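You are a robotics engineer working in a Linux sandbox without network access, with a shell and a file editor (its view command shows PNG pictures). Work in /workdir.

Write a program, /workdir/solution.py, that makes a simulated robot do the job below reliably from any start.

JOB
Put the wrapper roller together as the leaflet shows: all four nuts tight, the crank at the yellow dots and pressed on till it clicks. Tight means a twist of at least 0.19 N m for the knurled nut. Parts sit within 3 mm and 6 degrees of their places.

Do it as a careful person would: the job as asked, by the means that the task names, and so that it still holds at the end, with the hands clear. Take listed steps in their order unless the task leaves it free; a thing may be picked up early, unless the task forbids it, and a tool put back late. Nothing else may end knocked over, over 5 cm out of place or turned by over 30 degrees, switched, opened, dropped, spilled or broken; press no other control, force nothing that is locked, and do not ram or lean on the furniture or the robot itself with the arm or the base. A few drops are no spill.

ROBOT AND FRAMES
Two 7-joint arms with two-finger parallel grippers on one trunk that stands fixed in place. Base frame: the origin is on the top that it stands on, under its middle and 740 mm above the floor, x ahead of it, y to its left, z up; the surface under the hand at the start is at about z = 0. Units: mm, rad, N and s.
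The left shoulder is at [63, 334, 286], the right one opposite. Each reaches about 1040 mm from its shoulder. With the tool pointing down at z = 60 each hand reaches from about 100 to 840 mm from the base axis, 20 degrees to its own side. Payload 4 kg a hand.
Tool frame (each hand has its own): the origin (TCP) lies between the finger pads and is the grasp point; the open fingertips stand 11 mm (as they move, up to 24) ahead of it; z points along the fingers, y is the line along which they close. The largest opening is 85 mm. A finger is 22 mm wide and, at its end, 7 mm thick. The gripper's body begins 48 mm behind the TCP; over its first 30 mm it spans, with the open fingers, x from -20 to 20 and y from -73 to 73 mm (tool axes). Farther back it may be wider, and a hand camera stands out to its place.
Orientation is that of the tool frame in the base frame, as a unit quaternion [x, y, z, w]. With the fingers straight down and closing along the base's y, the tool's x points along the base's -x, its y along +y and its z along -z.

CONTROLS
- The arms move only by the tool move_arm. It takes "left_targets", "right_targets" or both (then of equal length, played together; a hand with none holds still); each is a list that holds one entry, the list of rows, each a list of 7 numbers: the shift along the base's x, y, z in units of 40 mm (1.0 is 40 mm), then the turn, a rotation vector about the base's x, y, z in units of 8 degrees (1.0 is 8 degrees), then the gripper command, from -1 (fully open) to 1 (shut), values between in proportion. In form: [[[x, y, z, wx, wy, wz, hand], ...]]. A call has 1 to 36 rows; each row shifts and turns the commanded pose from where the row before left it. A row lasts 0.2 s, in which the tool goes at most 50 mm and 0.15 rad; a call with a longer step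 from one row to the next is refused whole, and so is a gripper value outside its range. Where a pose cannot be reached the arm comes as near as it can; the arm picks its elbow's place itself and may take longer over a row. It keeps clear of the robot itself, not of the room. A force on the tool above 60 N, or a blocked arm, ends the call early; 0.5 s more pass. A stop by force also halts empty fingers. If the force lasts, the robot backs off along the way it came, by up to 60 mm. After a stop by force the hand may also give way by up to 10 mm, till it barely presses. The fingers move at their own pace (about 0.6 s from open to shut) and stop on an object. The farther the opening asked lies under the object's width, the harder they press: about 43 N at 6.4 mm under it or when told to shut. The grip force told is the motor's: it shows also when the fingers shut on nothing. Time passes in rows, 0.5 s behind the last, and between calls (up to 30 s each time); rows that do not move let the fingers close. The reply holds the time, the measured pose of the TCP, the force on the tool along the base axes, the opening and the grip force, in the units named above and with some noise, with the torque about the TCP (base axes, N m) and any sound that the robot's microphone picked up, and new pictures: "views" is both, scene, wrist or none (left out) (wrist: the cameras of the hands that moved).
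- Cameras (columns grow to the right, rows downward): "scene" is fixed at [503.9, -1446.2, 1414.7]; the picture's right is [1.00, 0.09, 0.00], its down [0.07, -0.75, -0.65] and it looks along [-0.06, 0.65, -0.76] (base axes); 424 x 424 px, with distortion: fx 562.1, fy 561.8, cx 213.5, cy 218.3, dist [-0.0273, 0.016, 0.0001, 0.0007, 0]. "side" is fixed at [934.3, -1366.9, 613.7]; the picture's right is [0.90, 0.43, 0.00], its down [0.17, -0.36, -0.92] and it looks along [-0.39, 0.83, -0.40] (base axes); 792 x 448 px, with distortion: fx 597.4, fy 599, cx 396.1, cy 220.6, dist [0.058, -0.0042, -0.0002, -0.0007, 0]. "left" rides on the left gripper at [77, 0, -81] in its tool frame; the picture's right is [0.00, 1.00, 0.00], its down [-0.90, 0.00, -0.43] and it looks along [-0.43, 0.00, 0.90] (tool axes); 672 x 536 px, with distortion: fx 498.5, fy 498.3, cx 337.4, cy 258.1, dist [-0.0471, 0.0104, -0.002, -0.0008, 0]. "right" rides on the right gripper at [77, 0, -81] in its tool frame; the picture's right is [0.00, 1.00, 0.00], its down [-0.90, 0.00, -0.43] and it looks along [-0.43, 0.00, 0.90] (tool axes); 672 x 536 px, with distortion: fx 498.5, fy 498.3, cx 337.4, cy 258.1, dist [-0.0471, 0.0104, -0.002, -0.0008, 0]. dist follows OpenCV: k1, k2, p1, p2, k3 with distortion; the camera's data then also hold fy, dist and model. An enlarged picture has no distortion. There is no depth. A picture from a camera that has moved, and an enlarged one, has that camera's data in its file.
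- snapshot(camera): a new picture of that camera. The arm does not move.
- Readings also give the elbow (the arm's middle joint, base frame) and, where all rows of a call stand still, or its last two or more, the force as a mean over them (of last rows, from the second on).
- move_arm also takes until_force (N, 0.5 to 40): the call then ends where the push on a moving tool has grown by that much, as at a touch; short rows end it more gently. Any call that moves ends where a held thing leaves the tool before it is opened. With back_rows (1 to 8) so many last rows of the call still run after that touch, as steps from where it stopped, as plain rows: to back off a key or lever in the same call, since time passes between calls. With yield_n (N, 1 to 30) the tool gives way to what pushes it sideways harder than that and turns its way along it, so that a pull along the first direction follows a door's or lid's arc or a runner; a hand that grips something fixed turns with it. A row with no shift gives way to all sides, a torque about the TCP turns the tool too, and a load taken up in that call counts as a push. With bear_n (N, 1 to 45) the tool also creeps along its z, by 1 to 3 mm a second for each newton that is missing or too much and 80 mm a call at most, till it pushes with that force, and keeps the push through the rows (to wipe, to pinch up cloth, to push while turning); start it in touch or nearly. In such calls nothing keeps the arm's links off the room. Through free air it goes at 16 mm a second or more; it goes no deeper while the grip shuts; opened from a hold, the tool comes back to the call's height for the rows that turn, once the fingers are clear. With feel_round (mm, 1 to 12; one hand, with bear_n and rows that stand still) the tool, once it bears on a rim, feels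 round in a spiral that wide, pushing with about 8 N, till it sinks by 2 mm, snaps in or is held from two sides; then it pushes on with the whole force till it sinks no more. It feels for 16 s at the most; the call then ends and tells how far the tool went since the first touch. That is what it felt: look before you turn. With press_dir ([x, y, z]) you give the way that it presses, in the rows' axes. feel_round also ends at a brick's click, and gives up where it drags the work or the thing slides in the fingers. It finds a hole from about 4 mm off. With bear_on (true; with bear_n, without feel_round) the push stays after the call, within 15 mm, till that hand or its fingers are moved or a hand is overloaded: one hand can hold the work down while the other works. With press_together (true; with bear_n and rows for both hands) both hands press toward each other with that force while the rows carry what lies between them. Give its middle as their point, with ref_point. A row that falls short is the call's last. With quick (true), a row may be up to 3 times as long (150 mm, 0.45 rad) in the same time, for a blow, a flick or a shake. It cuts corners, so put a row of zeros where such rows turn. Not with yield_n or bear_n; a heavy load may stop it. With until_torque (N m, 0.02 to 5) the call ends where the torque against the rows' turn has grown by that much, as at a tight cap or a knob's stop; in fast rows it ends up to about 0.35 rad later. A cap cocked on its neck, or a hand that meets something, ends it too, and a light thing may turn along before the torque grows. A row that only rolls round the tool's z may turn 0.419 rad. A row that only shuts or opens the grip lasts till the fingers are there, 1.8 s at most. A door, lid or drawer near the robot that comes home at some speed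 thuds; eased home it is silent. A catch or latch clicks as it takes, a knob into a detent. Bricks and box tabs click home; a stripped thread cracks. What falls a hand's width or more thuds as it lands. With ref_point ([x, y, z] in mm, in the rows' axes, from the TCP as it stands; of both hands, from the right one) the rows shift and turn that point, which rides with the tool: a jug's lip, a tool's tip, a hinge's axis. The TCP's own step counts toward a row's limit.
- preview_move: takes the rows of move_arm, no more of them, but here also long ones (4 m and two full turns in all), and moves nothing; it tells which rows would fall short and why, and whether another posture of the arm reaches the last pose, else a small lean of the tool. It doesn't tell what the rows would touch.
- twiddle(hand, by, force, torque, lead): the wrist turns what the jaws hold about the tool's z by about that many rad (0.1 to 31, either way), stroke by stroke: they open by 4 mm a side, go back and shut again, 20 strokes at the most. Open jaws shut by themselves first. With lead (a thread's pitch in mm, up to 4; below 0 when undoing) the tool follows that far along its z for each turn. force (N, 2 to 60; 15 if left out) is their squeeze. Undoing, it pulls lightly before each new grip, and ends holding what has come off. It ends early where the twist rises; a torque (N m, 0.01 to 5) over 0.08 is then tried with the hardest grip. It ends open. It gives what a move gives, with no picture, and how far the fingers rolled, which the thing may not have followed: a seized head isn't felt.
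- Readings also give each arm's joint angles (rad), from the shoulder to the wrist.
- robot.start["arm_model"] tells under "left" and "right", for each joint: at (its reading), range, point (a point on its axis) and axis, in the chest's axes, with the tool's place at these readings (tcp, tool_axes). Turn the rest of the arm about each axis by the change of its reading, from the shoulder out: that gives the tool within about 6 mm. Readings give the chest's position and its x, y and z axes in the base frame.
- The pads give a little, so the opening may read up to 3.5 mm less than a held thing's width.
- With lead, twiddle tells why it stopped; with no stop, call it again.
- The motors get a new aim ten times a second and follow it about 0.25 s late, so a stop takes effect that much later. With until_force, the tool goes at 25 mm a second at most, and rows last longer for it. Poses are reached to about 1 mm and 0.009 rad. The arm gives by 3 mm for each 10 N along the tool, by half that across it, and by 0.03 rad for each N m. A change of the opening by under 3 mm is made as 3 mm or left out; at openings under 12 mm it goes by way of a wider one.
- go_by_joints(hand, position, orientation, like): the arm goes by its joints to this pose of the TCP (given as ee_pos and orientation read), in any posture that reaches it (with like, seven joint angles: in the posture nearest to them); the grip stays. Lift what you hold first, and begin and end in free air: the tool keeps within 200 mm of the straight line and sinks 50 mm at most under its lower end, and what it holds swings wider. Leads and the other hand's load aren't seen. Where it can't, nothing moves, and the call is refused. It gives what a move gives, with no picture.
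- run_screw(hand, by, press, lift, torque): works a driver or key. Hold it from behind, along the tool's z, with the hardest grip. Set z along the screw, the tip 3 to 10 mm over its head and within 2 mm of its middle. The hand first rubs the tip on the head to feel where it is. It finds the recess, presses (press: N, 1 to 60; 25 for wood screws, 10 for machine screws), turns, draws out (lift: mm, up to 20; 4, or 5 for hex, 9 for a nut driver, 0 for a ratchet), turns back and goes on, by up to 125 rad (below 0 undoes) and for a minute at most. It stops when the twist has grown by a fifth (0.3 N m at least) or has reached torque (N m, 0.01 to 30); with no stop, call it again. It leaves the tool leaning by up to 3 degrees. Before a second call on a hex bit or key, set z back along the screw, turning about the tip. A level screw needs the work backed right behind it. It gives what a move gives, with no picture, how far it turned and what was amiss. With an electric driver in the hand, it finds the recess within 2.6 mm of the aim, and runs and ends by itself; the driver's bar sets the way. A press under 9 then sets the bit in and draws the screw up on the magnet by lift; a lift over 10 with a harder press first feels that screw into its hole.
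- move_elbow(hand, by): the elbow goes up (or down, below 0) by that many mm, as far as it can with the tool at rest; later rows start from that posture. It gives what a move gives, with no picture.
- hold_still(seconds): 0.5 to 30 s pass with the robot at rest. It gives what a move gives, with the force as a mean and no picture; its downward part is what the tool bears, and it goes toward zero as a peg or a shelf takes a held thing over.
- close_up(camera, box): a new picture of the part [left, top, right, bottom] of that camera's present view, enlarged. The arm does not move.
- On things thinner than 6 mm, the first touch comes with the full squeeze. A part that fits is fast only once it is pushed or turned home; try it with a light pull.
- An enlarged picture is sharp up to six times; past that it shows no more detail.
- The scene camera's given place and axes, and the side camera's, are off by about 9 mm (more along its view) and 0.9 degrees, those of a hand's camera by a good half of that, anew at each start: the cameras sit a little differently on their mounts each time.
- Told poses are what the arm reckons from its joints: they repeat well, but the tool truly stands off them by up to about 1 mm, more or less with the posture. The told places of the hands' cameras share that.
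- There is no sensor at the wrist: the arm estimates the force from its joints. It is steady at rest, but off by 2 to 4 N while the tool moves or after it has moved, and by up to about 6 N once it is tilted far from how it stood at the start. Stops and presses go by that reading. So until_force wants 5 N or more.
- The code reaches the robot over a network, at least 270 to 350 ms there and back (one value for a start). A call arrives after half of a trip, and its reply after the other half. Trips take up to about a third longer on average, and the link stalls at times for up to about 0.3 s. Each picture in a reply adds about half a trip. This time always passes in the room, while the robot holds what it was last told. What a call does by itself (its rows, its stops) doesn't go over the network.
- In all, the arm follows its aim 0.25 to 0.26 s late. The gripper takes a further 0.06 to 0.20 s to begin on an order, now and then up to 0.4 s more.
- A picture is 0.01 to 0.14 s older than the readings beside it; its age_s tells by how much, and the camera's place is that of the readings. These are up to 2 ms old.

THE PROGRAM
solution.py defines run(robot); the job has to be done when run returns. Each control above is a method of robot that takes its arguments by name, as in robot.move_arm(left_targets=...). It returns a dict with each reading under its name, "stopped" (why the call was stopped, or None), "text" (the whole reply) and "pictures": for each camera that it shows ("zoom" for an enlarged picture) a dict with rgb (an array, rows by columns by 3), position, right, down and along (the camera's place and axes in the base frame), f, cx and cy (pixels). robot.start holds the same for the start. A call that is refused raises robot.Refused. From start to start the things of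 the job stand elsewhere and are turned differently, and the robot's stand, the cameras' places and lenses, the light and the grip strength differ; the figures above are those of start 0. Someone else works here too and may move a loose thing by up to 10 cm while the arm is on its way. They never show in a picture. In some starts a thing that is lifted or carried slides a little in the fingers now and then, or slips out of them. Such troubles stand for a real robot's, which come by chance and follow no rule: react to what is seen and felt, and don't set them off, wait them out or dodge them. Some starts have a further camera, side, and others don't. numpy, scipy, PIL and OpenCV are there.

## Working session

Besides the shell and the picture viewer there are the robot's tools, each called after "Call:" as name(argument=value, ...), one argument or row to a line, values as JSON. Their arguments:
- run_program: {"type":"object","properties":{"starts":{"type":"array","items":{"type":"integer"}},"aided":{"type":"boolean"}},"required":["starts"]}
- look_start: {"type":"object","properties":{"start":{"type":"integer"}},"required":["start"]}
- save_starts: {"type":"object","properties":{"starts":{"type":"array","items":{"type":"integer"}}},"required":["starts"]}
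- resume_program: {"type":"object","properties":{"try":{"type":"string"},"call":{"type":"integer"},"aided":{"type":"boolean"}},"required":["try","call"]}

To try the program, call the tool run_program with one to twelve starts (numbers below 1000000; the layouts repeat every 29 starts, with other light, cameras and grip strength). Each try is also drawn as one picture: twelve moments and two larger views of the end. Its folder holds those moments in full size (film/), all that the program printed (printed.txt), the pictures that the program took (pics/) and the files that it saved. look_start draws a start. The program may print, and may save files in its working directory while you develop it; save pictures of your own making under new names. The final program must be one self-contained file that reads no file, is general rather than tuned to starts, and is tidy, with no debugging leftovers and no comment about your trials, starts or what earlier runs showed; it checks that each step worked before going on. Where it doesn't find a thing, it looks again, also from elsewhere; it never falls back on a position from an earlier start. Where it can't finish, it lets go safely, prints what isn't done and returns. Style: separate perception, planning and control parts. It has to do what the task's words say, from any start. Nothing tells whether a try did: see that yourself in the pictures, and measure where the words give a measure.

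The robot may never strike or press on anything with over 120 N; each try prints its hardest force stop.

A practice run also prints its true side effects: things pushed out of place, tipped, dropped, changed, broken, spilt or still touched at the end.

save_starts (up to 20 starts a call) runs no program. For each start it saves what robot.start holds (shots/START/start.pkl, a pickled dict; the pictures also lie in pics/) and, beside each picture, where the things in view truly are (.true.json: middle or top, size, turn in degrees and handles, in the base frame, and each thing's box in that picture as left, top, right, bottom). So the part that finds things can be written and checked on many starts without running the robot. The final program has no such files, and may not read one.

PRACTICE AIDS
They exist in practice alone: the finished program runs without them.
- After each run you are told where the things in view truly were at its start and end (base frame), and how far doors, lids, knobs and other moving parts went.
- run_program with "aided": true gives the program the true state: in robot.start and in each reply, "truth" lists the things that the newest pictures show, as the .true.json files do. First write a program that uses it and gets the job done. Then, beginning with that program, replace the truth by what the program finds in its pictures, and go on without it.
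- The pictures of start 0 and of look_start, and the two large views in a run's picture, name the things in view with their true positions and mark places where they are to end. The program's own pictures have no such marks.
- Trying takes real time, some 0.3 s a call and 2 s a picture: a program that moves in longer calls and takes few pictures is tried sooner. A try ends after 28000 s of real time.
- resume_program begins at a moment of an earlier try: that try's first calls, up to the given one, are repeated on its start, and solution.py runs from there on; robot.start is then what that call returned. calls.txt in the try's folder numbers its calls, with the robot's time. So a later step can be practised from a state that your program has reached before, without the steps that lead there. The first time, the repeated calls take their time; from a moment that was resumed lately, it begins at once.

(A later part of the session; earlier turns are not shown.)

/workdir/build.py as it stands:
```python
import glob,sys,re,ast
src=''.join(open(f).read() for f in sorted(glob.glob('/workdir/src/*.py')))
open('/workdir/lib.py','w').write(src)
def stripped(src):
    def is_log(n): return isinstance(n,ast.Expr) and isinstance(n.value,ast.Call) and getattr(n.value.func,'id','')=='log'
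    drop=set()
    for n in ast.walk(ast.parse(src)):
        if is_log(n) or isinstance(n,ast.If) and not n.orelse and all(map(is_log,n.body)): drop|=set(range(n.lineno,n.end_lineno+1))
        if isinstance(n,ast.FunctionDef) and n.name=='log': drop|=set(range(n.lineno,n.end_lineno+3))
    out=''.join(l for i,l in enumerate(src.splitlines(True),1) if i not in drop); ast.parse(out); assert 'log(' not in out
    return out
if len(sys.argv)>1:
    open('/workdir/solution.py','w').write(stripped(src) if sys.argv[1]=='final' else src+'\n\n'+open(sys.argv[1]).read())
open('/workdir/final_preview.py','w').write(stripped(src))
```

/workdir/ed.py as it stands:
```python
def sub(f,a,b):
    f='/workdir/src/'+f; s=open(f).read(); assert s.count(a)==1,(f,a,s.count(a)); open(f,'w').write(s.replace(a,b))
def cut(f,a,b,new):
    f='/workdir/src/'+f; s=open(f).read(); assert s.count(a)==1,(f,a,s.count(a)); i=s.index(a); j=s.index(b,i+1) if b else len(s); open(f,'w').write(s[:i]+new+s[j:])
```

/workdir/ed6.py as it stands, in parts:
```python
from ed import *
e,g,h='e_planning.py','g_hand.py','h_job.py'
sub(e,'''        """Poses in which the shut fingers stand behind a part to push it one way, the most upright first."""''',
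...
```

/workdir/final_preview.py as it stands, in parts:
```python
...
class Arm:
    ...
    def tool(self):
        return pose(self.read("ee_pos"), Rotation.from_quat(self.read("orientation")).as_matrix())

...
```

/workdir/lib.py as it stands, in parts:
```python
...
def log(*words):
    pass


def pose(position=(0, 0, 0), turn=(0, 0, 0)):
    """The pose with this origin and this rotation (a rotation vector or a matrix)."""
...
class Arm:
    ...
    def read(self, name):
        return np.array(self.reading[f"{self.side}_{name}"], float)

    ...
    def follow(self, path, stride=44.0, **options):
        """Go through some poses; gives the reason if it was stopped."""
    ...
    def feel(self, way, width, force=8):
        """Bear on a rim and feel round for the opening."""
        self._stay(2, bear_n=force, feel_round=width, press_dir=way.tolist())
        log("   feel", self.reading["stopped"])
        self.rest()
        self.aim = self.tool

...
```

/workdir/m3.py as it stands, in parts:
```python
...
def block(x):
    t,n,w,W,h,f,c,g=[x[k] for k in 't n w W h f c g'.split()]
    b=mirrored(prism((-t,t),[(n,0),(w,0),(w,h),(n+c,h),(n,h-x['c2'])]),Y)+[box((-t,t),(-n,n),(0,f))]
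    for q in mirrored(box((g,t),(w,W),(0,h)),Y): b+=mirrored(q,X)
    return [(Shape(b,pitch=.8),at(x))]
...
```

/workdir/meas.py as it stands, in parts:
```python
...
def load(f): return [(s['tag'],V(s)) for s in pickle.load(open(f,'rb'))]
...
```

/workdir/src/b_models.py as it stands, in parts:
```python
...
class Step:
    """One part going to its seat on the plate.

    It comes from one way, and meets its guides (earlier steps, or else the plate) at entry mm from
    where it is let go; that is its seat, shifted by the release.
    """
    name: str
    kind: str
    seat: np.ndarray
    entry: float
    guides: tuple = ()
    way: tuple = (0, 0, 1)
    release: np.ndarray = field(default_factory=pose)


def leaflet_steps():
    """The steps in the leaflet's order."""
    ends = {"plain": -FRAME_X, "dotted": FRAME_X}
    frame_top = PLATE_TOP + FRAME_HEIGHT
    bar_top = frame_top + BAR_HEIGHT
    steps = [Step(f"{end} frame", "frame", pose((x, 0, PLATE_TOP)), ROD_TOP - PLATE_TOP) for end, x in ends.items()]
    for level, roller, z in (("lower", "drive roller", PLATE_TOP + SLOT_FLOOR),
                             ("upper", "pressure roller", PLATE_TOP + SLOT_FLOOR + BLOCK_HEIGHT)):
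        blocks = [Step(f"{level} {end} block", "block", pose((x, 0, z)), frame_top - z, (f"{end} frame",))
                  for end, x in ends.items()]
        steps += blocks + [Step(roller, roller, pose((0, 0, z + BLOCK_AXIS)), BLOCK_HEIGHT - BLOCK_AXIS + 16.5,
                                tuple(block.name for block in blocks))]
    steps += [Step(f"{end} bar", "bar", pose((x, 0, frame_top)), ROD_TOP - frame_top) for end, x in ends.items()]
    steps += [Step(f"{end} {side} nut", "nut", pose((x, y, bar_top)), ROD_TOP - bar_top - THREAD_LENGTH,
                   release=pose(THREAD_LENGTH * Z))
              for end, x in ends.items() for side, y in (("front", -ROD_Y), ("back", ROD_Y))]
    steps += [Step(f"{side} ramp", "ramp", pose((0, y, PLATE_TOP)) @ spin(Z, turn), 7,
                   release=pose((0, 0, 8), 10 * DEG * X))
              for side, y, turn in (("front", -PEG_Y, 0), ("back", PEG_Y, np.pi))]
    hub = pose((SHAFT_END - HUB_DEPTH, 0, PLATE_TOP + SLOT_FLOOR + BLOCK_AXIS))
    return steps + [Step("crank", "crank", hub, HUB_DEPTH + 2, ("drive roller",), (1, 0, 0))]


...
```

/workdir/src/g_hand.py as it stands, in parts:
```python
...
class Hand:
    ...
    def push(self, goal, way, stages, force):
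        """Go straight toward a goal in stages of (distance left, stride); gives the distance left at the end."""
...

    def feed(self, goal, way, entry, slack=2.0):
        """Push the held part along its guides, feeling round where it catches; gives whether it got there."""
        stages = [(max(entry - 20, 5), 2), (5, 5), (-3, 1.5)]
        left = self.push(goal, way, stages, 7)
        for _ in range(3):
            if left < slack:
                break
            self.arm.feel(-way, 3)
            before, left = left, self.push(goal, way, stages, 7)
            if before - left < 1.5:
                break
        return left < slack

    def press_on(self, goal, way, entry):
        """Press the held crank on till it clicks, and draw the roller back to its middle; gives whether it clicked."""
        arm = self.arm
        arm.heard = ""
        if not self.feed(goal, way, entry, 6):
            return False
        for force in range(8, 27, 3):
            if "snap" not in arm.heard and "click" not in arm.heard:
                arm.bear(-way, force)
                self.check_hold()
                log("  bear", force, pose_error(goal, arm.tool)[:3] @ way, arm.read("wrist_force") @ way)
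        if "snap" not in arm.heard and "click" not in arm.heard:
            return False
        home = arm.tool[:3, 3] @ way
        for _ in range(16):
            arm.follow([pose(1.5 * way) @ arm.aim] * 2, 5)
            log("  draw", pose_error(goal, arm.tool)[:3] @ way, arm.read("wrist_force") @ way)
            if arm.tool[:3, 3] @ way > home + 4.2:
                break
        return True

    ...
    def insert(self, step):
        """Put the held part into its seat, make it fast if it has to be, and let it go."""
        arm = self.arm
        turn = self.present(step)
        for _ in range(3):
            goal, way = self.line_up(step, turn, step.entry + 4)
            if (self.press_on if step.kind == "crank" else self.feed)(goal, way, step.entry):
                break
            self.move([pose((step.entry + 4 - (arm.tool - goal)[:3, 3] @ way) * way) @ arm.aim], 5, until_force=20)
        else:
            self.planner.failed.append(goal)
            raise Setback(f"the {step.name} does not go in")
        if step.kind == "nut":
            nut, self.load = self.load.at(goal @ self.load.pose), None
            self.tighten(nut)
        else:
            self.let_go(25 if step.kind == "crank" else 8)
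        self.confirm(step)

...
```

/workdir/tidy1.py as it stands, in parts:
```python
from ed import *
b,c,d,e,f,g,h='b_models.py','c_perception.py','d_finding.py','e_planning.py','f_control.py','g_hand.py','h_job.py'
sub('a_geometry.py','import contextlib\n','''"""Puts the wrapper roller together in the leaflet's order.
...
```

```bash
cd /workdir; cp -r src src_v7; cat > ed8.py <<'E'
from ed import *
sub('b_models.py','''    where it is let go; that is its seat, shifted by the release.
''','''    where it is let go; that is its seat, shifted by the release. It may come to a stop by its slack
    short of there.
''')
sub('b_models.py','''    release: np.ndarray = field(default_factory=pose)
''','''    release: np.ndarray = field(default_factory=pose)
    slack: float = 2.0
''')
sub('b_models.py','''tuple(block.name for block in blocks))]''','''tuple(block.name for block in blocks), slack=3.5)]''')
sub('b_models.py','''("drive roller",), (1, 0, 0))]''','''("drive roller",), (1, 0, 0), slack=6)]''')
cut('g_hand.py','    def feed(self, goal, way, entry, slack=2.0):','        for force in range(8, 27, 3):','''    def feed(self, step, goal, way):
        """Push the held part along its guides, feeling round where it catches; gives whether it got there."""
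        stages = [(max(step.entry - 20, 5), 2), (5, 5), (-3, 1.5)]
        left = self.push(goal, way, stages, 7)
        for _ in range(3):
            if left < step.slack:
                break
            self.arm.feel(-way, 3)
            before, left = left, self.push(goal, way, stages, 7)
            if before - left < 1.5:
                break
        return left < step.slack

    def centre(self, goal):
        """Slide the held roller along its blocks to the middle, if it has strayed from there."""
        arm, axis = self.arm, (goal @ self.load.pose)[:3, 0]
        for _ in range(4):
            shift = (goal - arm.tool)[:3, 3] @ axis
            if abs(shift) > 0.8:
                arm.follow([pose(shift * axis) @ arm.aim] * 3, 1.5)
                log("  centred", shift, (goal - arm.tool)[:3, 3] @ axis, arm.read("wrist_force"))

    def press_on(self, step, goal, way):
        """Press the held crank on till it clicks, and draw the roller back to its middle; gives whether it clicked."""
        arm = self.arm
        arm.heard = ""
        if not self.feed(step, goal, way):
            return False
''')
sub('g_hand.py','else self.feed)(goal, way, step.entry):','else self.feed)(step, goal, way):')
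sub('g_hand.py','''        if step.kind == "nut":
            nut, self.load''','''        if "roller" in step.kind:
            self.centre(goal)
        if step.kind == "nut":
            nut, self.load''')
E
cat ed.py; python3 ed8.py; sed -n '/def feed/,/def plumb/p' src/g_hand.py; grep -n "call" runs/050_start1018/log.txt | grep -E "CHECKPOINT (4|5) |STEP drive"; grep -E "CHECKPOINT" runs/050_start1018/log.txt | head -12;  grep -E "CHAOS" runs/050_start1018/log.txt
```

```text
def sub(f,a,b):
    f='/workdir/src/'+f; s=open(f).read(); assert s.count(a)==1,(f,a,s.count(a)); open(f,'w').write(s.replace(a,b))
def cut(f,a,b,new):
    f='/workdir/src/'+f; s=open(f).read(); assert s.count(a)==1,(f,a,s.count(a)); i=s.index(a); j=s.index(b,i+1) if b else len(s); open(f,'w').write(s[:i]+new+s[j:])
    def feed(self, step, goal, way):
        """Push the held part along its guides, feeling round where it catches; gives whether it got there."""
        stages = [(max(step.entry - 20, 5), 2), (5, 5), (-3, 1.5)]
        left = self.push(goal, way, stages, 7)
        for _ in range(3):
            if left < step.slack:
                break
            self.arm.feel(-way, 3)
            before, left = left, self.push(goal, way, stages, 7)
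            if before - left < 1.5:
                break
        return left < step.slack

    def centre(self, goal):
        """Slide the held roller along its blocks to the middle, if it has strayed from there."""
        arm, axis = self.arm, (goal @ self.load.pose)[:3, 0]
        for _ in range(4):
            shift = (goal - arm.tool)[:3, 3] @ axis
            if abs(shift) > 0.8:
                arm.follow([pose(shift * axis) @ arm.aim] * 3, 1.5)
                log("  centred", shift, (goal - arm.tool)[:3, 3] @ axis, arm.read("wrist_force"))

    def press_on(self, step, goal, way):
        """Press the held crank on till it clicks, and draw the roller back to its middle; gives whether it clicked."""
        arm = self.arm
        arm.heard = ""
        if not self.feed(step, goal, way):
            return False
        for force in range(8, 27, 3):
            if "snap" not in arm.heard and "click" not in arm.heard:
                arm.bear(-way, force)
                self.check_hold()
                log("  bear", force, pose_error(goal, arm.tool)[:3] @ way, arm.read("wrist_force") @ way)
        if "snap" not in arm.heard and "click" not in arm.heard:
            return False
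        home = arm.tool[:3, 3] @ way
        for _ in range(16):
            arm.follow([pose(1.5 * way) @ arm.aim] * 2, 5)
            log("  draw", pose_error(goal, arm.tool)[:3] @ way, arm.read("wrist_force") @ way)
            if arm.tool[:3, 3] @ way > home + 4.2:
                break
        return True

    def plumb(self, crank):
120:== CHECKPOINT 4 call 374 t 721.0 real 689
121:STEP drive roller call 374
147:== CHECKPOINT 5 call 411 t 784.5 real 738
== CHECKPOINT 0 call 47 t 90.7 real 138
== CHECKPOINT 1 call 82 t 156.4 real 181
== CHECKPOINT 2 call 128 t 233.7 real 232
== CHECKPOINT e174 call 174 t 315.4 real 272
== CHECKPOINT e219 call 219 t 429.4 real 442
== CHECKPOINT e252 call 252 t 494.4 real 491
== CHECKPOINT 3 call 311 t 610.2 real 619
== CHECKPOINT 4 call 374 t 721.0 real 689
== CHECKPOINT 5 call 411 t 784.5 real 738
== CHECKPOINT e434 call 434 t 831.2 real 764
== CHECKPOINT e471 call 471 t 904.1 real 810
== CHECKPOINT 6 call 520 t 994.7 real 873
CHAOS block [438.7, -386.1, 174.8] call 173
CHAOS block [438.0, -353.1, 182.9] call 218
CHAOS block [511.5, -204.9, 153.2] call 251
CHAOS block [460.5, -418.5, 99.4] call 577
```

```bash
cd /workdir; echo '{"resume":"050_start1018/ck_4.pkl","steps":5}' > cfg.json; python3 build.py x_dev.py; python3 -c "import ast;ast.parse(open('solution.py').read())"; ls runs/050_start1018 | head -30
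```

```text
calls.txt
ck_0.pkl
ck_1.pkl
ck_10.pkl
ck_11.pkl
ck_12.pkl
ck_13.pkl
ck_14.pkl
ck_15.pkl
ck_16.pkl
ck_17.pkl
ck_2.pkl
ck_3.pkl
ck_4.pkl
ck_5.pkl
ck_6.pkl
ck_7.pkl
ck_8.pkl
ck_9.pkl
ck_e174.pkl
ck_e219.pkl
ck_e252.pkl
ck_e434.pkl
ck_e471.pkl
ck_e544.pkl
ck_e578.pkl
film
film.png
log.txt
pics
```

Call:
resume_program(
  try="050_start1018",
  call=374,
)

```text
start 1018: the program ran to its end; ended at 805 s after 48 calls; force stops 0; side effects: none; picture: runs/053_start1018/film.png
truly, at the start (base frame, mm): side frame middle [232.0, -142.0, 44.0], turned -41.0 degrees; bridge bar middle [235.0, -16.0, 6.0], turned -76.0 degrees; bearing block middle [221.0, -367.0, 17.0], turned 21.0 degrees; bearing block middle [94.0, -178.0, 17.0], turned 47.0 degrees; dough ramp middle [308.0, 57.0, 29.0], turned 136.0 degrees; side frame middle [447.0, -418.0, 44.0], turned -75.0 degrees; bridge bar middle [399.0, -515.0, 6.0], turned -142.0 degrees; bearing block middle [601.0, -247.0, 17.0], turned 76.0 degrees; bearing block middle [623.0, -373.0, 17.0], turned 86.0 degrees; dough ramp middle [530.0, -368.0, 29.0], turned -50.0 degrees; drive roller middle [458.0, -151.0, 29.0], turned 45.0 degrees; pressure roller middle [500.0, -94.0, 29.0], turned 45.0 degrees; knurled nut middle [207.0, -93.0, 7.0], turned -67.0 degrees; knurled nut middle [137.0, 49.0, 7.0], turned 128.0 degrees; knurled nut middle [458.0, -506.0, 7.0], turned -114.0 degrees; knurled nut middle [606.0, -478.0, 7.0], turned -59.0 degrees
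truly, at the end (base frame, mm): side frame middle [297.0, -184.0, 58.0], turned -45.0 degrees; bridge bar middle [235.0, -16.0, 6.0], turned -76.0 degrees; bearing block middle [431.0, -355.0, 13.0], turned -55.0 degrees; bearing block middle [416.0, -305.0, 53.0], turned -45.0 degrees; dough ramp middle [308.0, 57.0, 29.0], turned 136.0 degrees; side frame middle [416.0, -304.0, 58.0], turned -45.0 degrees; bridge bar middle [399.0, -515.0, 6.0], turned -142.0 degrees; bearing block middle [601.0, -327.0, 13.0], turned 141.0 degrees; bearing block middle [296.0, -185.0, 53.0], turned 135.0 degrees; dough ramp middle [530.0, -368.0, 29.0], turned -50.0 degrees; drive roller middle [362.0, -250.0, 62.0], turned 45.0 degrees; pressure roller middle [500.0, -95.0, 29.0], turned 45.0 degrees; knurled nut middle [207.0, -93.0, 7.0], turned -67.0 degrees; knurled nut middle [137.0, 49.0, 7.0], turned 128.0 degrees; knurled nut middle [458.0, -506.0, 7.0], turned -114.0 degrees; knurled nut middle [606.0, -478.0, 7.0], turned -59.0 degrees
```

```bash
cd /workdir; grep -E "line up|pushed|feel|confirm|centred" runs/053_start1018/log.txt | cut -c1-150
```

```text
  line up [  1.88  -0.88 -72.93] [-0.06 -0.21 -0.02]
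  line up [0.46 0.5  0.56] [1.04 1.36 0.26]
  line up [-0.39 -0.22  0.35] [ 0.05 -0.17 -0.08]
  pushed [ 0.08  0.13 22.65] [-0.29 -0.11  0.08] [ 1.   1.4 -3.5] [-0.37  0.19 -0.04]
   feel stopped in row 2 (right hand): it sank and bears again, or is held from two sides; the commanded pose is now the measured one
  pushed [-3.52  2.03  0.45] [-0.08 -0.19 -0.43] [ 0.6  0.1 -3.3] [-0.02  0.24 -0.01]
  centred 3.92 0.46 [-0.3  1.4 -2.6]
  confirm 0.78 [ 2.67 -0.85 -2.07] 2.38
```

```bash
cd /workdir; cat > ed8.py <<'E'
from ed import *
cut('g_hand.py','    def centre(self, goal):','    def press_on','''    def centre(self, goal):
        """Slide the held roller along its blocks to midway between where it was aimed and where it went in."""
        arm, axis = self.arm, (goal @ self.load.pose)[:3, 0]
        midway = (goal + arm.tool)[:3, 3] / 2
        for _ in range(3):
            shift = (midway - arm.tool[:3, 3]) @ axis
            if abs(shift) > 0.6:
                arm.follow([pose(shift * axis) @ arm.aim] * 3, 1.5)
                log("  centred", shift, (midway - arm.tool[:3, 3]) @ axis, arm.read("wrist_force"))

''')
E
python3 ed8.py; echo '{"chaos":4,"rate":0.015}' > cfg.json; python3 build.py x_dev.py; python3 unused.py; python3 build.py; awk 'length>120' final_preview.py | wc -l;  python3 build.py x_dev.py
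```

```text
unused def run
0
```

Call:
run_program(
  starts=[1029,1030,1031,1032,1033,1034,1035,1036,1037,1038,1039,1040],
)

```text
start 1029: the program ran to its end; ended at 2208 s after 854 calls; force stops 0; side effects: none; picture: runs/054_start1029/film.png
truly, at the start (base frame, mm): side frame middle [242.0, -205.0, 44.0], turned -37.0 degrees; bridge bar middle [154.0, -54.0, 6.0], turned 149.0 degrees; bearing block middle [233.0, -433.0, 17.0], turned -11.0 degrees; bearing block middle [100.0, -147.0, 17.0], turned -104.0 degrees; dough ramp middle [337.0, -82.0, 29.0], turned -154.0 degrees; side frame middle [450.0, -496.0, 44.0], turned -51.0 degrees; bridge bar middle [344.0, -520.0, 6.0], turned 122.0 degrees; bearing block middle [406.0, -580.0, 17.0], turned 55.0 degrees; bearing block middle [745.0, -340.0, 17.0], turned -141.0 degrees; dough ramp middle [605.0, -427.0, 29.0], turned -63.0 degrees; drive roller middle [458.0, -222.0, 29.0], turned 45.0 degrees; pressure roller middle [500.0, -165.0, 29.0], turned 45.0 degrees; knurled nut middle [118.0, -218.0, 7.0], turned -21.0 degrees; knurled nut middle [33.0, -119.0, 7.0], turned 18.0 degrees; knurled nut middle [414.0, -643.0, 7.0], turned 60.0 degrees; knurled nut middle [552.0, -502.0, 7.0], turned 103.0 degrees
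truly, at the end (base frame, mm): side frame middle [297.0, -255.0, 58.0], turned -45.0 degrees; bridge bar middle [297.0, -254.0, 108.0], turned 135.0 degrees; bearing block middle [417.0, -375.0, 52.0], turned -45.0 degrees; bearing block middle [297.0, -254.0, 52.0], turned 135.0 degrees; dough ramp middle [395.0, -276.0, 43.0], turned 135.0 degrees; side frame middle [417.0, -375.0, 58.0], turned 135.0 degrees; bridge bar middle [416.0, -375.0, 108.0], turned -45.0 degrees; bearing block middle [296.0, -255.0, 85.0], turned 135.0 degrees; bearing block middle [417.0, -375.0, 85.0], turned 135.0 degrees; dough ramp middle [318.0, -354.0, 43.0], turned -45.0 degrees; drive roller middle [362.0, -319.0, 62.0], turned -135.0 degrees; pressure roller middle [353.0, -311.0, 95.0], turned 45.0 degrees; knurled nut middle [276.0, -276.0, 121.0], turned -45.0 degrees; knurled nut middle [318.0, -233.0, 121.0], turned -132.0 degrees; knurled nut middle [438.0, -354.0, 121.0], turned 24.0 degrees; knurled nut middle [396.0, -396.0, 121.0], turned 73.0 degrees

start 1030: the program ran to its end; ended at 3322 s after 1306 calls; force stops 0; side effects: none; picture: runs/054_start1030/film.png
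truly, at the start (base frame, mm): side frame middle [224.0, -295.0, 44.0], turned -40.0 degrees; bridge bar middle [421.0, -583.0, 6.0], turned -139.0 degrees; bearing block middle [120.0, -427.0, 17.0], turned 126.0 degrees; bearing block middle [194.0, -409.0, 17.0], turned 84.0 degrees; dough ramp middle [311.0, -140.0, 29.0], turned -35.0 degrees; side frame middle [468.0, -528.0, 44.0], turned -36.0 degrees; bridge bar middle [376.0, -629.0, 6.0], turned -138.0 degrees; bearing block middle [336.0, -655.0, 17.0], turned 104.0 degrees; bearing block middle [649.0, -565.0, 17.0], turned -41.0 degrees; dough ramp middle [565.0, -429.0, 29.0], turned 43.0 degrees; drive roller middle [446.0, -293.0, 29.0], turned 46.0 degrees; pressure roller middle [487.0, -235.0, 29.0], turned 46.0 degrees; knurled nut middle [117.0, -219.0, 7.0], turned -76.0 degrees; knurled nut middle [153.0, -302.0, 7.0], turned 60.0 degrees; knurled nut middle [537.0, -553.0, 7.0], turned -53.0 degrees; knurled nut middle [449.0, -674.0, 7.0], turned 170.0 degrees
truly, at the end (base frame, mm): side frame middle [297.0, -325.0, 58.0], turned -45.0 degrees; bridge bar middle [416.0, -446.0, 108.0], turned 135.0 degrees; bearing block middle [417.0, -446.0, 85.0], turned 135.0 degrees; bearing block middle [296.0, -324.0, 85.0], turned 135.0 degrees; dough ramp middle [396.0, -346.0, 43.0], turned 135.0 degrees; side frame middle [418.0, -446.0, 58.0], turned 135.0 degrees; bridge bar middle [298.0, -326.0, 108.0], turned -45.0 degrees; bearing block middle [296.0, -324.0, 52.0], turned -45.0 degrees; bearing block middle [418.0, -446.0, 52.0], turned 135.0 degrees; dough ramp middle [318.0, -424.0, 43.0], turned -45.0 degrees; drive roller middle [361.0, -389.0, 62.0], turned 45.0 degrees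; pressure roller middle [353.0, -382.0, 95.0], turned 45.0 degrees; knurled nut middle [276.0, -346.0, 121.0], turned -141.0 degrees; knurled nut middle [318.0, -304.0, 121.0], turned -12.0 degrees; knurled nut middle [438.0, -424.0, 121.0], turned -88.0 degrees; knurled nut middle [396.0, -467.0, 121.0], turned 35.0 degrees

start 1031: the program ran to its end; ended at 3896 s after 1325 calls; force stops 0; side effects: none; picture: runs/054_start1031/film.png
truly, at the start (base frame, mm): side frame middle [232.0, -173.0, 44.0], turned -37.0 degrees; bridge bar middle [344.0, 23.0, 6.0], turned 35.0 degrees; bearing block middle [251.0, 61.0, 17.0], turned -122.0 degrees; bearing block middle [132.0, -233.0, 17.0], turned 106.0 degrees; dough ramp middle [252.0, -27.0, 29.0], turned -39.0 degrees; side frame middle [495.0, -320.0, 44.0], turned -48.0 degrees; bridge bar middle [413.0, -524.0, 6.0], turned 23.0 degrees; bearing block middle [278.0, -417.0, 17.0], turned -152.0 degrees; bearing block middle [677.0, -439.0, 17.0], turned 127.0 degrees; dough ramp middle [575.0, -403.0, 29.0], turned -87.0 degrees; drive roller middle [456.0, -146.0, 29.0], turned 45.0 degrees; pressure roller middle [498.0, -89.0, 29.0], turned 45.0 degrees; knurled nut middle [172.0, -50.0, 7.0], turned 102.0 degrees; knurled nut middle [178.0, -114.0, 7.0], turned -165.0 degrees; knurled nut middle [367.0, -568.0, 7.0], turned 124.0 degrees; knurled nut middle [492.0, -483.0, 7.0], turned -152.0 degrees
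truly, at the end (base frame, mm): side frame middle [298.0, -183.0, 58.0], turned -46.0 degrees; bridge bar middle [297.0, -184.0, 108.0], turned 135.0 degrees; bearing block middle [297.0, -183.0, 52.0], turned 135.0 degrees; bearing block middle [417.0, -304.0, 85.0], turned -45.0 degrees; dough ramp middle [318.0, -282.0, 43.0], turned -45.0 degrees; side frame middle [417.0, -304.0, 58.0], turned -45.0 degrees; bridge bar middle [417.0, -304.0, 108.0], turned 135.0 degrees; bearing block middle [298.0, -183.0, 85.0], turned -45.0 degrees; bearing block middle [417.0, -304.0, 52.0], turned 135.0 degrees; dough ramp middle [528.0, -240.0, 35.0], turned -25.0 degrees; drive roller middle [362.0, -248.0, 62.0], turned 45.0 degrees; pressure roller middle [355.0, -241.0, 95.0], turned 45.0 degrees; knurled nut middle [276.0, -205.0, 121.0], turned 110.0 degrees; knurled nut middle [318.0, -163.0, 121.0], turned 100.0 degrees; knurled nut middle [396.0, -325.0, 121.0], turned 86.0 degrees; knurled nut middle [438.0, -283.0, 121.0], turned 134.0 degrees
FAILED Setback('no ramp was found')

start 1032: the program ran to its end; ended at 1951 s after 723 calls; force stops 0; side effects: none; picture: runs/054_start1032/film.png
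truly, at the start (base frame, mm): side frame middle [154.0, -259.0, 44.0], turned -84.0 degrees; bridge bar middle [270.0, -348.0, 6.0], turned -136.0 degrees; bearing block middle [296.0, -29.0, 17.0], turned -35.0 degrees; bearing block middle [98.0, -6.0, 17.0], turned 74.0 degrees; dough ramp middle [221.0, 49.0, 29.0], turned 29.0 degrees; side frame middle [419.0, -323.0, 44.0], turned -49.0 degrees; bridge bar middle [237.0, -461.0, 6.0], turned -34.0 degrees; bearing block middle [569.0, -446.0, 17.0], turned 59.0 degrees; bearing block middle [363.0, -407.0, 17.0], turned 60.0 degrees; dough ramp middle [541.0, -290.0, 29.0], turned -26.0 degrees; drive roller middle [427.0, -123.0, 29.0], turned 40.0 degrees; pressure roller middle [474.0, -70.0, 29.0], turned 40.0 degrees; knurled nut middle [73.0, -80.0, 7.0], turned -86.0 degrees; knurled nut middle [152.0, -105.0, 7.0], turned -113.0 degrees; knurled nut middle [429.0, -426.0, 7.0], turned -115.0 degrees; knurled nut middle [484.0, -392.0, 7.0], turned -43.0 degrees
truly, at the end (base frame, mm): side frame middle [262.0, -148.0, 58.0], turned -45.0 degrees; bridge bar middle [262.0, -148.0, 108.0], turned -47.0 degrees; bearing block middle [262.0, -148.0, 52.0], turned -45.0 degrees; bearing block middle [262.0, -148.0, 85.0], turned 135.0 degrees; dough ramp middle [361.0, -170.0, 43.0], turned 135.0 degrees; side frame middle [382.0, -269.0, 58.0], turned -45.0 degrees; bridge bar middle [383.0, -269.0, 108.0], turned 135.0 degrees; bearing block middle [382.0, -269.0, 52.0], turned 135.0 degrees; bearing block middle [383.0, -269.0, 85.0], turned 135.0 degrees; dough ramp middle [283.0, -248.0, 43.0], turned -45.0 degrees; drive roller middle [327.0, -213.0, 62.0], turned -135.0 degrees; pressure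 roller middle [320.0, -206.0, 95.0], turned -135.0 degrees; knurled nut middle [283.0, -127.0, 121.0], turned -172.0 degrees; knurled nut middle [240.0, -170.0, 121.0], turned -178.0 degrees; knurled nut middle [360.0, -290.0, 121.0], turned 152.0 degrees; knurled nut middle [403.0, -248.0, 121.0], turned -153.0 degrees

start 1033: the program ran to its end; ended at 3755 s after 1389 calls; force stops 0; side effects: none; picture: runs/054_start1033/film.png
truly, at the start (base frame, mm): side frame middle [221.0, -292.0, 44.0], turned -47.0 degrees; bridge bar middle [168.0, -402.0, 6.0], turned 21.0 degrees; bearing block middle [117.0, -246.0, 17.0], turned -17.0 degrees; bearing block middle [42.0, -95.0, 17.0], turned -3.0 degrees; dough ramp middle [323.0, -135.0, 29.0], turned -145.0 degrees; side frame middle [416.0, -515.0, 44.0], turned -41.0 degrees; bridge bar middle [685.0, -535.0, 6.0], turned -73.0 degrees; bearing block middle [481.0, -626.0, 17.0], turned -25.0 degrees; bearing block middle [546.0, -701.0, 17.0], turned 156.0 degrees; dough ramp middle [528.0, -552.0, 29.0], turned -62.0 degrees; drive roller middle [462.0, -299.0, 29.0], turned 46.0 degrees; pressure roller middle [502.0, -241.0, 29.0], turned 46.0 degrees; knurled nut middle [163.0, -170.0, 7.0], turned -20.0 degrees; knurled nut middle [177.0, -76.0, 7.0], turned 96.0 degrees; knurled nut middle [448.0, -680.0, 7.0], turned -41.0 degrees; knurled nut middle [593.0, -500.0, 7.0], turned 145.0 degrees
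truly, at the end (base frame, mm): side frame middle [298.0, -325.0, 58.0], turned -45.0 degrees; bridge bar middle [297.0, -325.0, 108.0], turned 134.0 degrees; bearing block middle [418.0, -445.0, 52.0], turned 135.0 degrees; bearing block middle [297.0, -325.0, 85.0], turned 135.0 degrees; dough ramp middle [396.0, -347.0, 43.0], turned 135.0 degrees; side frame middle [417.0, -445.0, 58.0], turned 135.0 degrees; bridge bar middle [417.0, -446.0, 108.0], turned 135.0 degrees; bearing block middle [297.0, -325.0, 52.0], turned -45.0 degrees; bearing block middle [417.0, -445.0, 85.0], turned -45.0 degrees; dough ramp middle [318.0, -425.0, 43.0], turned -45.0 degrees; drive roller middle [362.0, -389.0, 62.0], turned -135.0 degrees; pressure roller middle [354.0, -382.0, 95.0], turned 45.0 degrees; knurled nut middle [318.0, -304.0, 121.0], turned -105.0 degrees; knurled nut middle [276.0, -347.0, 121.0], turned 20.0 degrees; knurled nut middle [396.0, -467.0, 121.0], turned -124.0 degrees; knurled nut middle [438.0, -424.0, 121.0], turned 43.0 degrees

start 1034: the program ran to its end; ended at 3433 s after 1333 calls; force stops 0; side effects: none; picture: runs/054_start1034/film.png
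truly, at the start (base frame, mm): side frame middle [230.0, -209.0, 44.0], turned -42.0 degrees; bridge bar middle [102.0, -61.0, 6.0], turned 102.0 degrees; bearing block middle [228.0, -87.0, 17.0], turned 84.0 degrees; bearing block middle [305.0, -152.0, 17.0], turned -165.0 degrees; dough ramp middle [346.0, -18.0, 29.0], turned 150.0 degrees; side frame middle [330.0, -414.0, 44.0], turned -40.0 degrees; bridge bar middle [388.0, -513.0, 6.0], turned 110.0 degrees; bearing block middle [562.0, -427.0, 17.0], turned 78.0 degrees; bearing block middle [804.0, -294.0, 17.0], turned 64.0 degrees; dough ramp middle [501.0, -564.0, 29.0], turned -115.0 degrees; drive roller middle [526.0, -218.0, 29.0], turned 46.0 degrees; pressure roller middle [567.0, -161.0, 29.0], turned 46.0 degrees; knurled nut middle [135.0, -218.0, 7.0], turned 146.0 degrees; knurled nut middle [128.0, -154.0, 7.0], turned -91.0 degrees; knurled nut middle [653.0, -440.0, 7.0], turned 110.0 degrees; knurled nut middle [573.0, -488.0, 7.0], turned 51.0 degrees
truly, at the end (base frame, mm): side frame middle [333.0, -219.0, 58.0], turned 135.0 degrees; bridge bar middle [333.0, -219.0, 108.0], turned 135.0 degrees; bearing block middle [332.0, -218.0, 85.0], turned -45.0 degrees; bearing block middle [332.0, -218.0, 52.0], turned 135.0 degrees; dough ramp middle [432.0, -241.0, 43.0], turned 135.0 degrees; side frame middle [453.0, -339.0, 58.0], turned 135.0 degrees; bridge bar middle [453.0, -340.0, 108.0], turned 135.0 degrees; bearing block middle [453.0, -339.0, 52.0], turned 135.0 degrees; bearing block middle [454.0, -340.0, 85.0], turned 135.0 degrees; dough ramp middle [354.0, -318.0, 43.0], turned -45.0 degrees; drive roller middle [398.0, -283.0, 62.0], turned 45.0 degrees; pressure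 roller middle [390.0, -276.0, 95.0], turned -135.0 degrees; knurled nut middle [354.0, -198.0, 121.0], turned 48.0 degrees; knurled nut middle [311.0, -240.0, 121.0], turned -177.0 degrees; knurled nut middle [431.0, -361.0, 121.0], turned 32.0 degrees; knurled nut middle [474.0, -318.0, 121.0], turned 34.0 degrees

start 1035: the program ran to its end; ended at 5636 s after 1689 calls; force stops 0; side effects: none; picture: runs/054_start1035/film.png
truly, at the start (base frame, mm): side frame middle [194.0, -300.0, 44.0], turned -79.0 degrees; bridge bar middle [286.0, -393.0, 6.0], turned 51.0 degrees; bearing block middle [80.0, 72.0, 17.0], turned -179.0 degrees; bearing block middle [116.0, -68.0, 17.0], turned -36.0 degrees; dough ramp middle [320.0, 12.0, 29.0], turned -136.0 degrees; side frame middle [459.0, -365.0, 44.0], turned -82.0 degrees; bridge bar middle [541.0, -484.0, 6.0], turned 138.0 degrees; bearing block middle [439.0, -514.0, 17.0], turned 159.0 degrees; bearing block middle [687.0, -395.0, 17.0], turned 61.0 degrees; dough ramp middle [558.0, -320.0, 29.0], turned -24.0 degrees; drive roller middle [435.0, -146.0, 29.0], turned 46.0 degrees; pressure roller middle [476.0, -88.0, 29.0], turned 46.0 degrees; knurled nut middle [258.0, -146.0, 7.0], turned -107.0 degrees; knurled nut middle [198.0, -105.0, 7.0], turned -28.0 degrees; knurled nut middle [499.0, -562.0, 7.0], turned -148.0 degrees; knurled nut middle [646.0, -469.0, 7.0], turned -7.0 degrees
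truly, at the end (base frame, mm): side frame middle [298.0, -184.0, 58.0], turned -45.0 degrees; bridge bar middle [417.0, -304.0, 108.0], turned -45.0 degrees; bearing block middle [417.0, -304.0, 85.0], turned 135.0 degrees; bearing block middle [298.0, -184.0, 52.0], turned 135.0 degrees; dough ramp middle [320.0, 12.0, 29.0], turned -136.0 degrees; side frame middle [417.0, -304.0, 58.0], turned -45.0 degrees; bridge bar middle [297.0, -185.0, 108.0], turned -46.0 degrees; bearing block middle [417.0, -304.0, 52.0], turned -45.0 degrees; bearing block middle [298.0, -184.0, 85.0], turned 135.0 degrees; dough ramp middle [558.0, -320.0, 29.0], turned -24.0 degrees; drive roller middle [362.0, -249.0, 62.0], turned 42.0 degrees; pressure roller middle [354.0, -241.0, 95.0], turned 43.0 degrees; knurled nut middle [632.0, -723.0, 12.0], turned 104.0 degrees; knurled nut middle [276.0, -205.0, 121.0], turned -127.0 degrees; knurled nut middle [318.0, -163.0, 121.0], turned 156.0 degrees; knurled nut middle [396.0, -325.0, 121.0], turned -76.0 degrees
FAILED Setback('no nut was found')

start 1036: the program ran to its end; ended at 2814 s after 1090 calls; force stops 0; side effects: none; picture: runs/054_start1036/film.png
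truly, at the start (base frame, mm): side frame middle [196.0, -200.0, 44.0], turned -39.0 degrees; bridge bar middle [291.0, -408.0, 6.0], turned 176.0 degrees; bearing block middle [202.0, -75.0, 17.0], turned -53.0 degrees; bearing block middle [139.0, -103.0, 17.0], turned -58.0 degrees; dough ramp middle [278.0, 65.0, 29.0], turned 133.0 degrees; side frame middle [348.0, -437.0, 44.0], turned -48.0 degrees; bridge bar middle [633.0, -296.0, 6.0], turned -132.0 degrees; bearing block middle [343.0, -537.0, 17.0], turned -167.0 degrees; bearing block middle [504.0, -481.0, 17.0], turned -142.0 degrees; dough ramp middle [580.0, -314.0, 29.0], turned -44.0 degrees; drive roller middle [446.0, -142.0, 29.0], turned 43.0 degrees; pressure roller middle [491.0, -87.0, 29.0], turned 43.0 degrees; knurled nut middle [264.0, -113.0, 7.0], turned -84.0 degrees; knurled nut middle [261.0, -20.0, 7.0], turned 101.0 degrees; knurled nut middle [468.0, -533.0, 7.0], turned 89.0 degrees; knurled nut middle [552.0, -517.0, 7.0], turned 6.0 degrees
truly, at the end (base frame, mm): side frame middle [296.0, -184.0, 58.0], turned -45.0 degrees; bridge bar middle [297.0, -184.0, 108.0], turned -45.0 degrees; bearing block middle [296.0, -183.0, 52.0], turned -45.0 degrees; bearing block middle [296.0, -184.0, 85.0], turned -45.0 degrees; dough ramp middle [395.0, -205.0, 43.0], turned 135.0 degrees; side frame middle [417.0, -305.0, 58.0], turned 135.0 degrees; bridge bar middle [416.0, -304.0, 108.0], turned -45.0 degrees; bearing block middle [417.0, -305.0, 85.0], turned -45.0 degrees; bearing block middle [417.0, -305.0, 52.0], turned -45.0 degrees; dough ramp middle [318.0, -284.0, 43.0], turned -45.0 degrees; drive roller middle [362.0, -248.0, 62.0], turned -135.0 degrees;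 pressure roller middle [352.0, -241.0, 95.0], turned 45.0 degrees; knurled nut middle [318.0, -163.0, 121.0], turned 176.0 degrees; knurled nut middle [275.0, -205.0, 121.0], turned -99.0 degrees; knurled nut middle [396.0, -325.0, 121.0], turned 9.0 degrees; knurled nut middle [438.0, -283.0, 121.0], turned 73.0 degrees

start 1037: the program ran to its end; ended at 2493 s after 1065 calls; force stops 0; side effects: none; picture: runs/054_start1037/film.png
truly, at the start (base frame, mm): side frame middle [226.0, -172.0, 44.0], turned -22.0 degrees; bridge bar middle [221.0, -309.0, 6.0], turned 83.0 degrees; bearing block middle [67.0, -109.0, 17.0], turned -6.0 degrees; bearing block middle [403.0, -10.0, 17.0], turned -101.0 degrees; dough ramp middle [203.0, 23.0, 29.0], turned -73.0 degrees; side frame middle [282.0, -394.0, 44.0], turned -47.0 degrees; bridge bar middle [502.0, -365.0, 6.0], turned 125.0 degrees; bearing block middle [600.0, -514.0, 17.0], turned 148.0 degrees; bearing block middle [384.0, -460.0, 17.0], turned 116.0 degrees; dough ramp middle [620.0, -399.0, 29.0], turned -136.0 degrees; drive roller middle [463.0, -162.0, 29.0], turned 44.0 degrees; pressure roller middle [506.0, -106.0, 29.0], turned 44.0 degrees; knurled nut middle [152.0, -124.0, 7.0], turned -69.0 degrees; knurled nut middle [352.0, -57.0, 7.0], turned 89.0 degrees; knurled nut middle [490.0, -523.0, 7.0], turned 41.0 degrees; knurled nut middle [533.0, -501.0, 7.0], turned -89.0 degrees
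truly, at the end (base frame, mm): side frame middle [297.0, -183.0, 58.0], turned -45.0 degrees; bridge bar middle [221.0, -309.0, 6.0], turned 83.0 degrees; bearing block middle [297.0, -183.0, 86.0], turned 135.0 degrees; bearing block middle [298.0, -183.0, 53.0], turned 135.0 degrees; dough ramp middle [203.0, 23.0, 29.0], turned -73.0 degrees; side frame middle [417.0, -304.0, 58.0], turned 135.0 degrees; bridge bar middle [502.0, -365.0, 6.0], turned 125.0 degrees; bearing block middle [417.0, -305.0, 86.0], turned 135.0 degrees; bearing block middle [417.0, -304.0, 53.0], turned 135.0 degrees; dough ramp middle [626.0, -400.0, 29.0], turned -130.0 degrees; drive roller middle [361.0, -247.0, 62.0], turned 44.0 degrees; pressure roller middle [441.0, -167.0, 16.0], turned -140.0 degrees; knurled nut middle [152.0, -124.0, 7.0], turned -69.0 degrees; knurled nut middle [352.0, -57.0, 7.0], turned 89.0 degrees; knurled nut middle [490.0, -523.0, 7.0], turned 41.0 degrees; knurled nut middle [532.0, -504.0, 7.0], turned -89.0 degrees
FAILED Setback('no pressure roller was found')

start 1038: the program ran to its end; ended at 2586 s after 1090 calls; force stops 0; side effects: none; picture: runs/054_start1038/film.png
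truly, at the start (base frame, mm): side frame middle [166.0, -265.0, 44.0], turned -29.0 degrees; bridge bar middle [346.0, 41.0, 6.0], turned -35.0 degrees; bearing block middle [145.0, -408.0, 17.0], turned -61.0 degrees; bearing block middle [264.0, -3.0, 17.0], turned 156.0 degrees; dough ramp middle [264.0, -100.0, 29.0], turned 40.0 degrees; side frame middle [444.0, -365.0, 44.0], turned -57.0 degrees; bridge bar middle [634.0, -266.0, 6.0], turned 84.0 degrees; bearing block middle [456.0, -431.0, 17.0], turned -71.0 degrees; bearing block middle [630.0, -424.0, 17.0], turned -104.0 degrees; dough ramp middle [558.0, -332.0, 29.0], turned -61.0 degrees; drive roller middle [457.0, -150.0, 29.0], turned 40.0 degrees; pressure roller middle [504.0, -97.0, 29.0], turned 40.0 degrees; knurled nut middle [69.0, -221.0, 7.0], turned -21.0 degrees; knurled nut middle [117.0, -122.0, 7.0], turned -137.0 degrees; knurled nut middle [512.0, -528.0, 7.0], turned 68.0 degrees; knurled nut middle [558.0, -509.0, 7.0], turned 60.0 degrees
truly, at the end (base frame, mm): side frame middle [297.0, -184.0, 58.0], turned -45.0 degrees; bridge bar middle [298.0, -183.0, 108.0], turned -46.0 degrees; bearing block middle [297.0, -183.0, 85.0], turned -45.0 degrees; bearing block middle [296.0, -183.0, 52.0], turned -45.0 degrees; dough ramp middle [397.0, -205.0, 43.0], turned 135.0 degrees; side frame middle [417.0, -305.0, 58.0], turned -45.0 degrees; bridge bar middle [417.0, -305.0, 108.0], turned 135.0 degrees; bearing block middle [418.0, -305.0, 52.0], turned -45.0 degrees; bearing block middle [417.0, -304.0, 85.0], turned -45.0 degrees; dough ramp middle [319.0, -283.0, 43.0], turned -45.0 degrees; drive roller middle [362.0, -248.0, 62.0], turned -135.0 degrees; pressure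 roller middle [354.0, -241.0, 95.0], turned 45.0 degrees; knurled nut middle [318.0, -163.0, 121.0], turned -108.0 degrees; knurled nut middle [276.0, -205.0, 121.0], turned 102.0 degrees; knurled nut middle [438.0, -283.0, 121.0], turned 19.0 degrees; knurled nut middle [396.0, -325.0, 121.0], turned 48.0 degrees

start 1039: the program ran to its end; ended at 2496 s after 1048 calls; force stops 0; side effects: none; picture: runs/054_start1039/film.png
truly, at the start (base frame, mm): side frame middle [201.0, -452.0, 44.0], turned -8.0 degrees; bridge bar middle [252.0, -249.0, 6.0], turned 80.0 degrees; bearing block middle [101.0, -443.0, 17.0], turned 50.0 degrees; bearing block middle [204.0, -540.0, 17.0], turned 134.0 degrees; dough ramp middle [301.0, -108.0, 29.0], turned 2.0 degrees; side frame middle [330.0, -558.0, 44.0], turned -38.0 degrees; bridge bar middle [307.0, -655.0, 6.0], turned -153.0 degrees; bearing block middle [624.0, -350.0, 17.0], turned -105.0 degrees; bearing block middle [792.0, -395.0, 17.0], turned 82.0 degrees; dough ramp middle [507.0, -516.0, 29.0], turned 50.0 degrees; drive roller middle [456.0, -293.0, 29.0], turned 44.0 degrees; pressure roller middle [500.0, -237.0, 29.0], turned 44.0 degrees; knurled nut middle [46.0, -204.0, 7.0], turned -36.0 degrees; knurled nut middle [149.0, -27.0, 7.0], turned 67.0 degrees; knurled nut middle [607.0, -621.0, 7.0], turned -39.0 degrees; knurled nut middle [580.0, -587.0, 7.0], turned -120.0 degrees
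truly, at the end (base frame, mm): side frame middle [297.0, -324.0, 58.0], turned 135.0 degrees; bridge bar middle [297.0, -325.0, 108.0], turned 135.0 degrees; bearing block middle [418.0, -446.0, 52.0], turned -45.0 degrees; bearing block middle [296.0, -324.0, 85.0], turned -45.0 degrees; dough ramp middle [396.0, -347.0, 43.0], turned 135.0 degrees; side frame middle [417.0, -446.0, 58.0], turned 135.0 degrees; bridge bar middle [418.0, -446.0, 108.0], turned 135.0 degrees; bearing block middle [296.0, -324.0, 52.0], turned -45.0 degrees; bearing block middle [417.0, -445.0, 85.0], turned 135.0 degrees; dough ramp middle [318.0, -424.0, 43.0], turned -45.0 degrees; drive roller middle [361.0, -390.0, 62.0], turned 45.0 degrees; pressure roller middle [353.0, -381.0, 95.0], turned 45.0 degrees; knurled nut middle [276.0, -346.0, 121.0], turned -119.0 degrees; knurled nut middle [396.0, -467.0, 121.0], turned 1.0 degrees; knurled nut middle [318.0, -304.0, 121.0], turned -116.0 degrees; knurled nut middle [438.0, -424.0, 121.0], turned 162.0 degrees

start 1040: the program ran to its end; ended at 2181 s after 826 calls; force stops 0; side effects: none; picture: runs/054_start1040/film.png
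truly, at the start (base frame, mm): side frame middle [81.0, -190.0, 44.0], turned -20.0 degrees; bridge bar middle [4.0, -260.0, 6.0], turned -50.0 degrees; bearing block middle [290.0, 99.0, 17.0], turned 176.0 degrees; bearing block middle [94.0, 174.0, 17.0], turned -40.0 degrees; dough ramp middle [215.0, 60.0, 29.0], turned -47.0 degrees; side frame middle [196.0, -321.0, 44.0], turned -29.0 degrees; bridge bar middle [481.0, -472.0, 6.0], turned -47.0 degrees; bearing block middle [403.0, -382.0, 17.0], turned 13.0 degrees; bearing block middle [527.0, -137.0, 17.0], turned -138.0 degrees; dough ramp middle [525.0, -265.0, 29.0], turned -49.0 degrees; drive roller middle [369.0, -76.0, 29.0], turned 47.0 degrees; pressure roller middle [410.0, -18.0, 29.0], turned 47.0 degrees; knurled nut middle [115.0, -110.0, 7.0], turned 143.0 degrees; knurled nut middle [136.0, -51.0, 7.0], turned 139.0 degrees; knurled nut middle [522.0, -345.0, 7.0], turned -162.0 degrees; knurled nut middle [573.0, -367.0, 7.0], turned -27.0 degrees
truly, at the end (base frame, mm): side frame middle [227.0, -113.0, 58.0], turned -45.0 degrees; bridge bar middle [226.0, -113.0, 108.0], turned 135.0 degrees; bearing block middle [226.0, -112.0, 52.0], turned 135.0 degrees; bearing block middle [226.0, -113.0, 85.0], turned -45.0 degrees; dough ramp middle [248.0, -212.0, 43.0], turned -45.0 degrees; side frame middle [347.0, -233.0, 58.0], turned -45.0 degrees; bridge bar middle [347.0, -233.0, 108.0], turned 135.0 degrees; bearing block middle [347.0, -233.0, 85.0], turned -45.0 degrees; bearing block middle [348.0, -233.0, 52.0], turned 135.0 degrees; dough ramp middle [326.0, -134.0, 43.0], turned 135.0 degrees; drive roller middle [292.0, -177.0, 62.0], turned -135.0 degrees; pressure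 roller middle [284.0, -170.0, 95.0], turned 45.0 degrees; knurled nut middle [205.0, -134.0, 121.0], turned 72.0 degrees; knurled nut middle [248.0, -92.0, 121.0], turned 53.0 degrees; knurled nut middle [368.0, -212.0, 121.0], turned 113.0 degrees; knurled nut middle [325.0, -255.0, 121.0], turned -105.0 degrees
```

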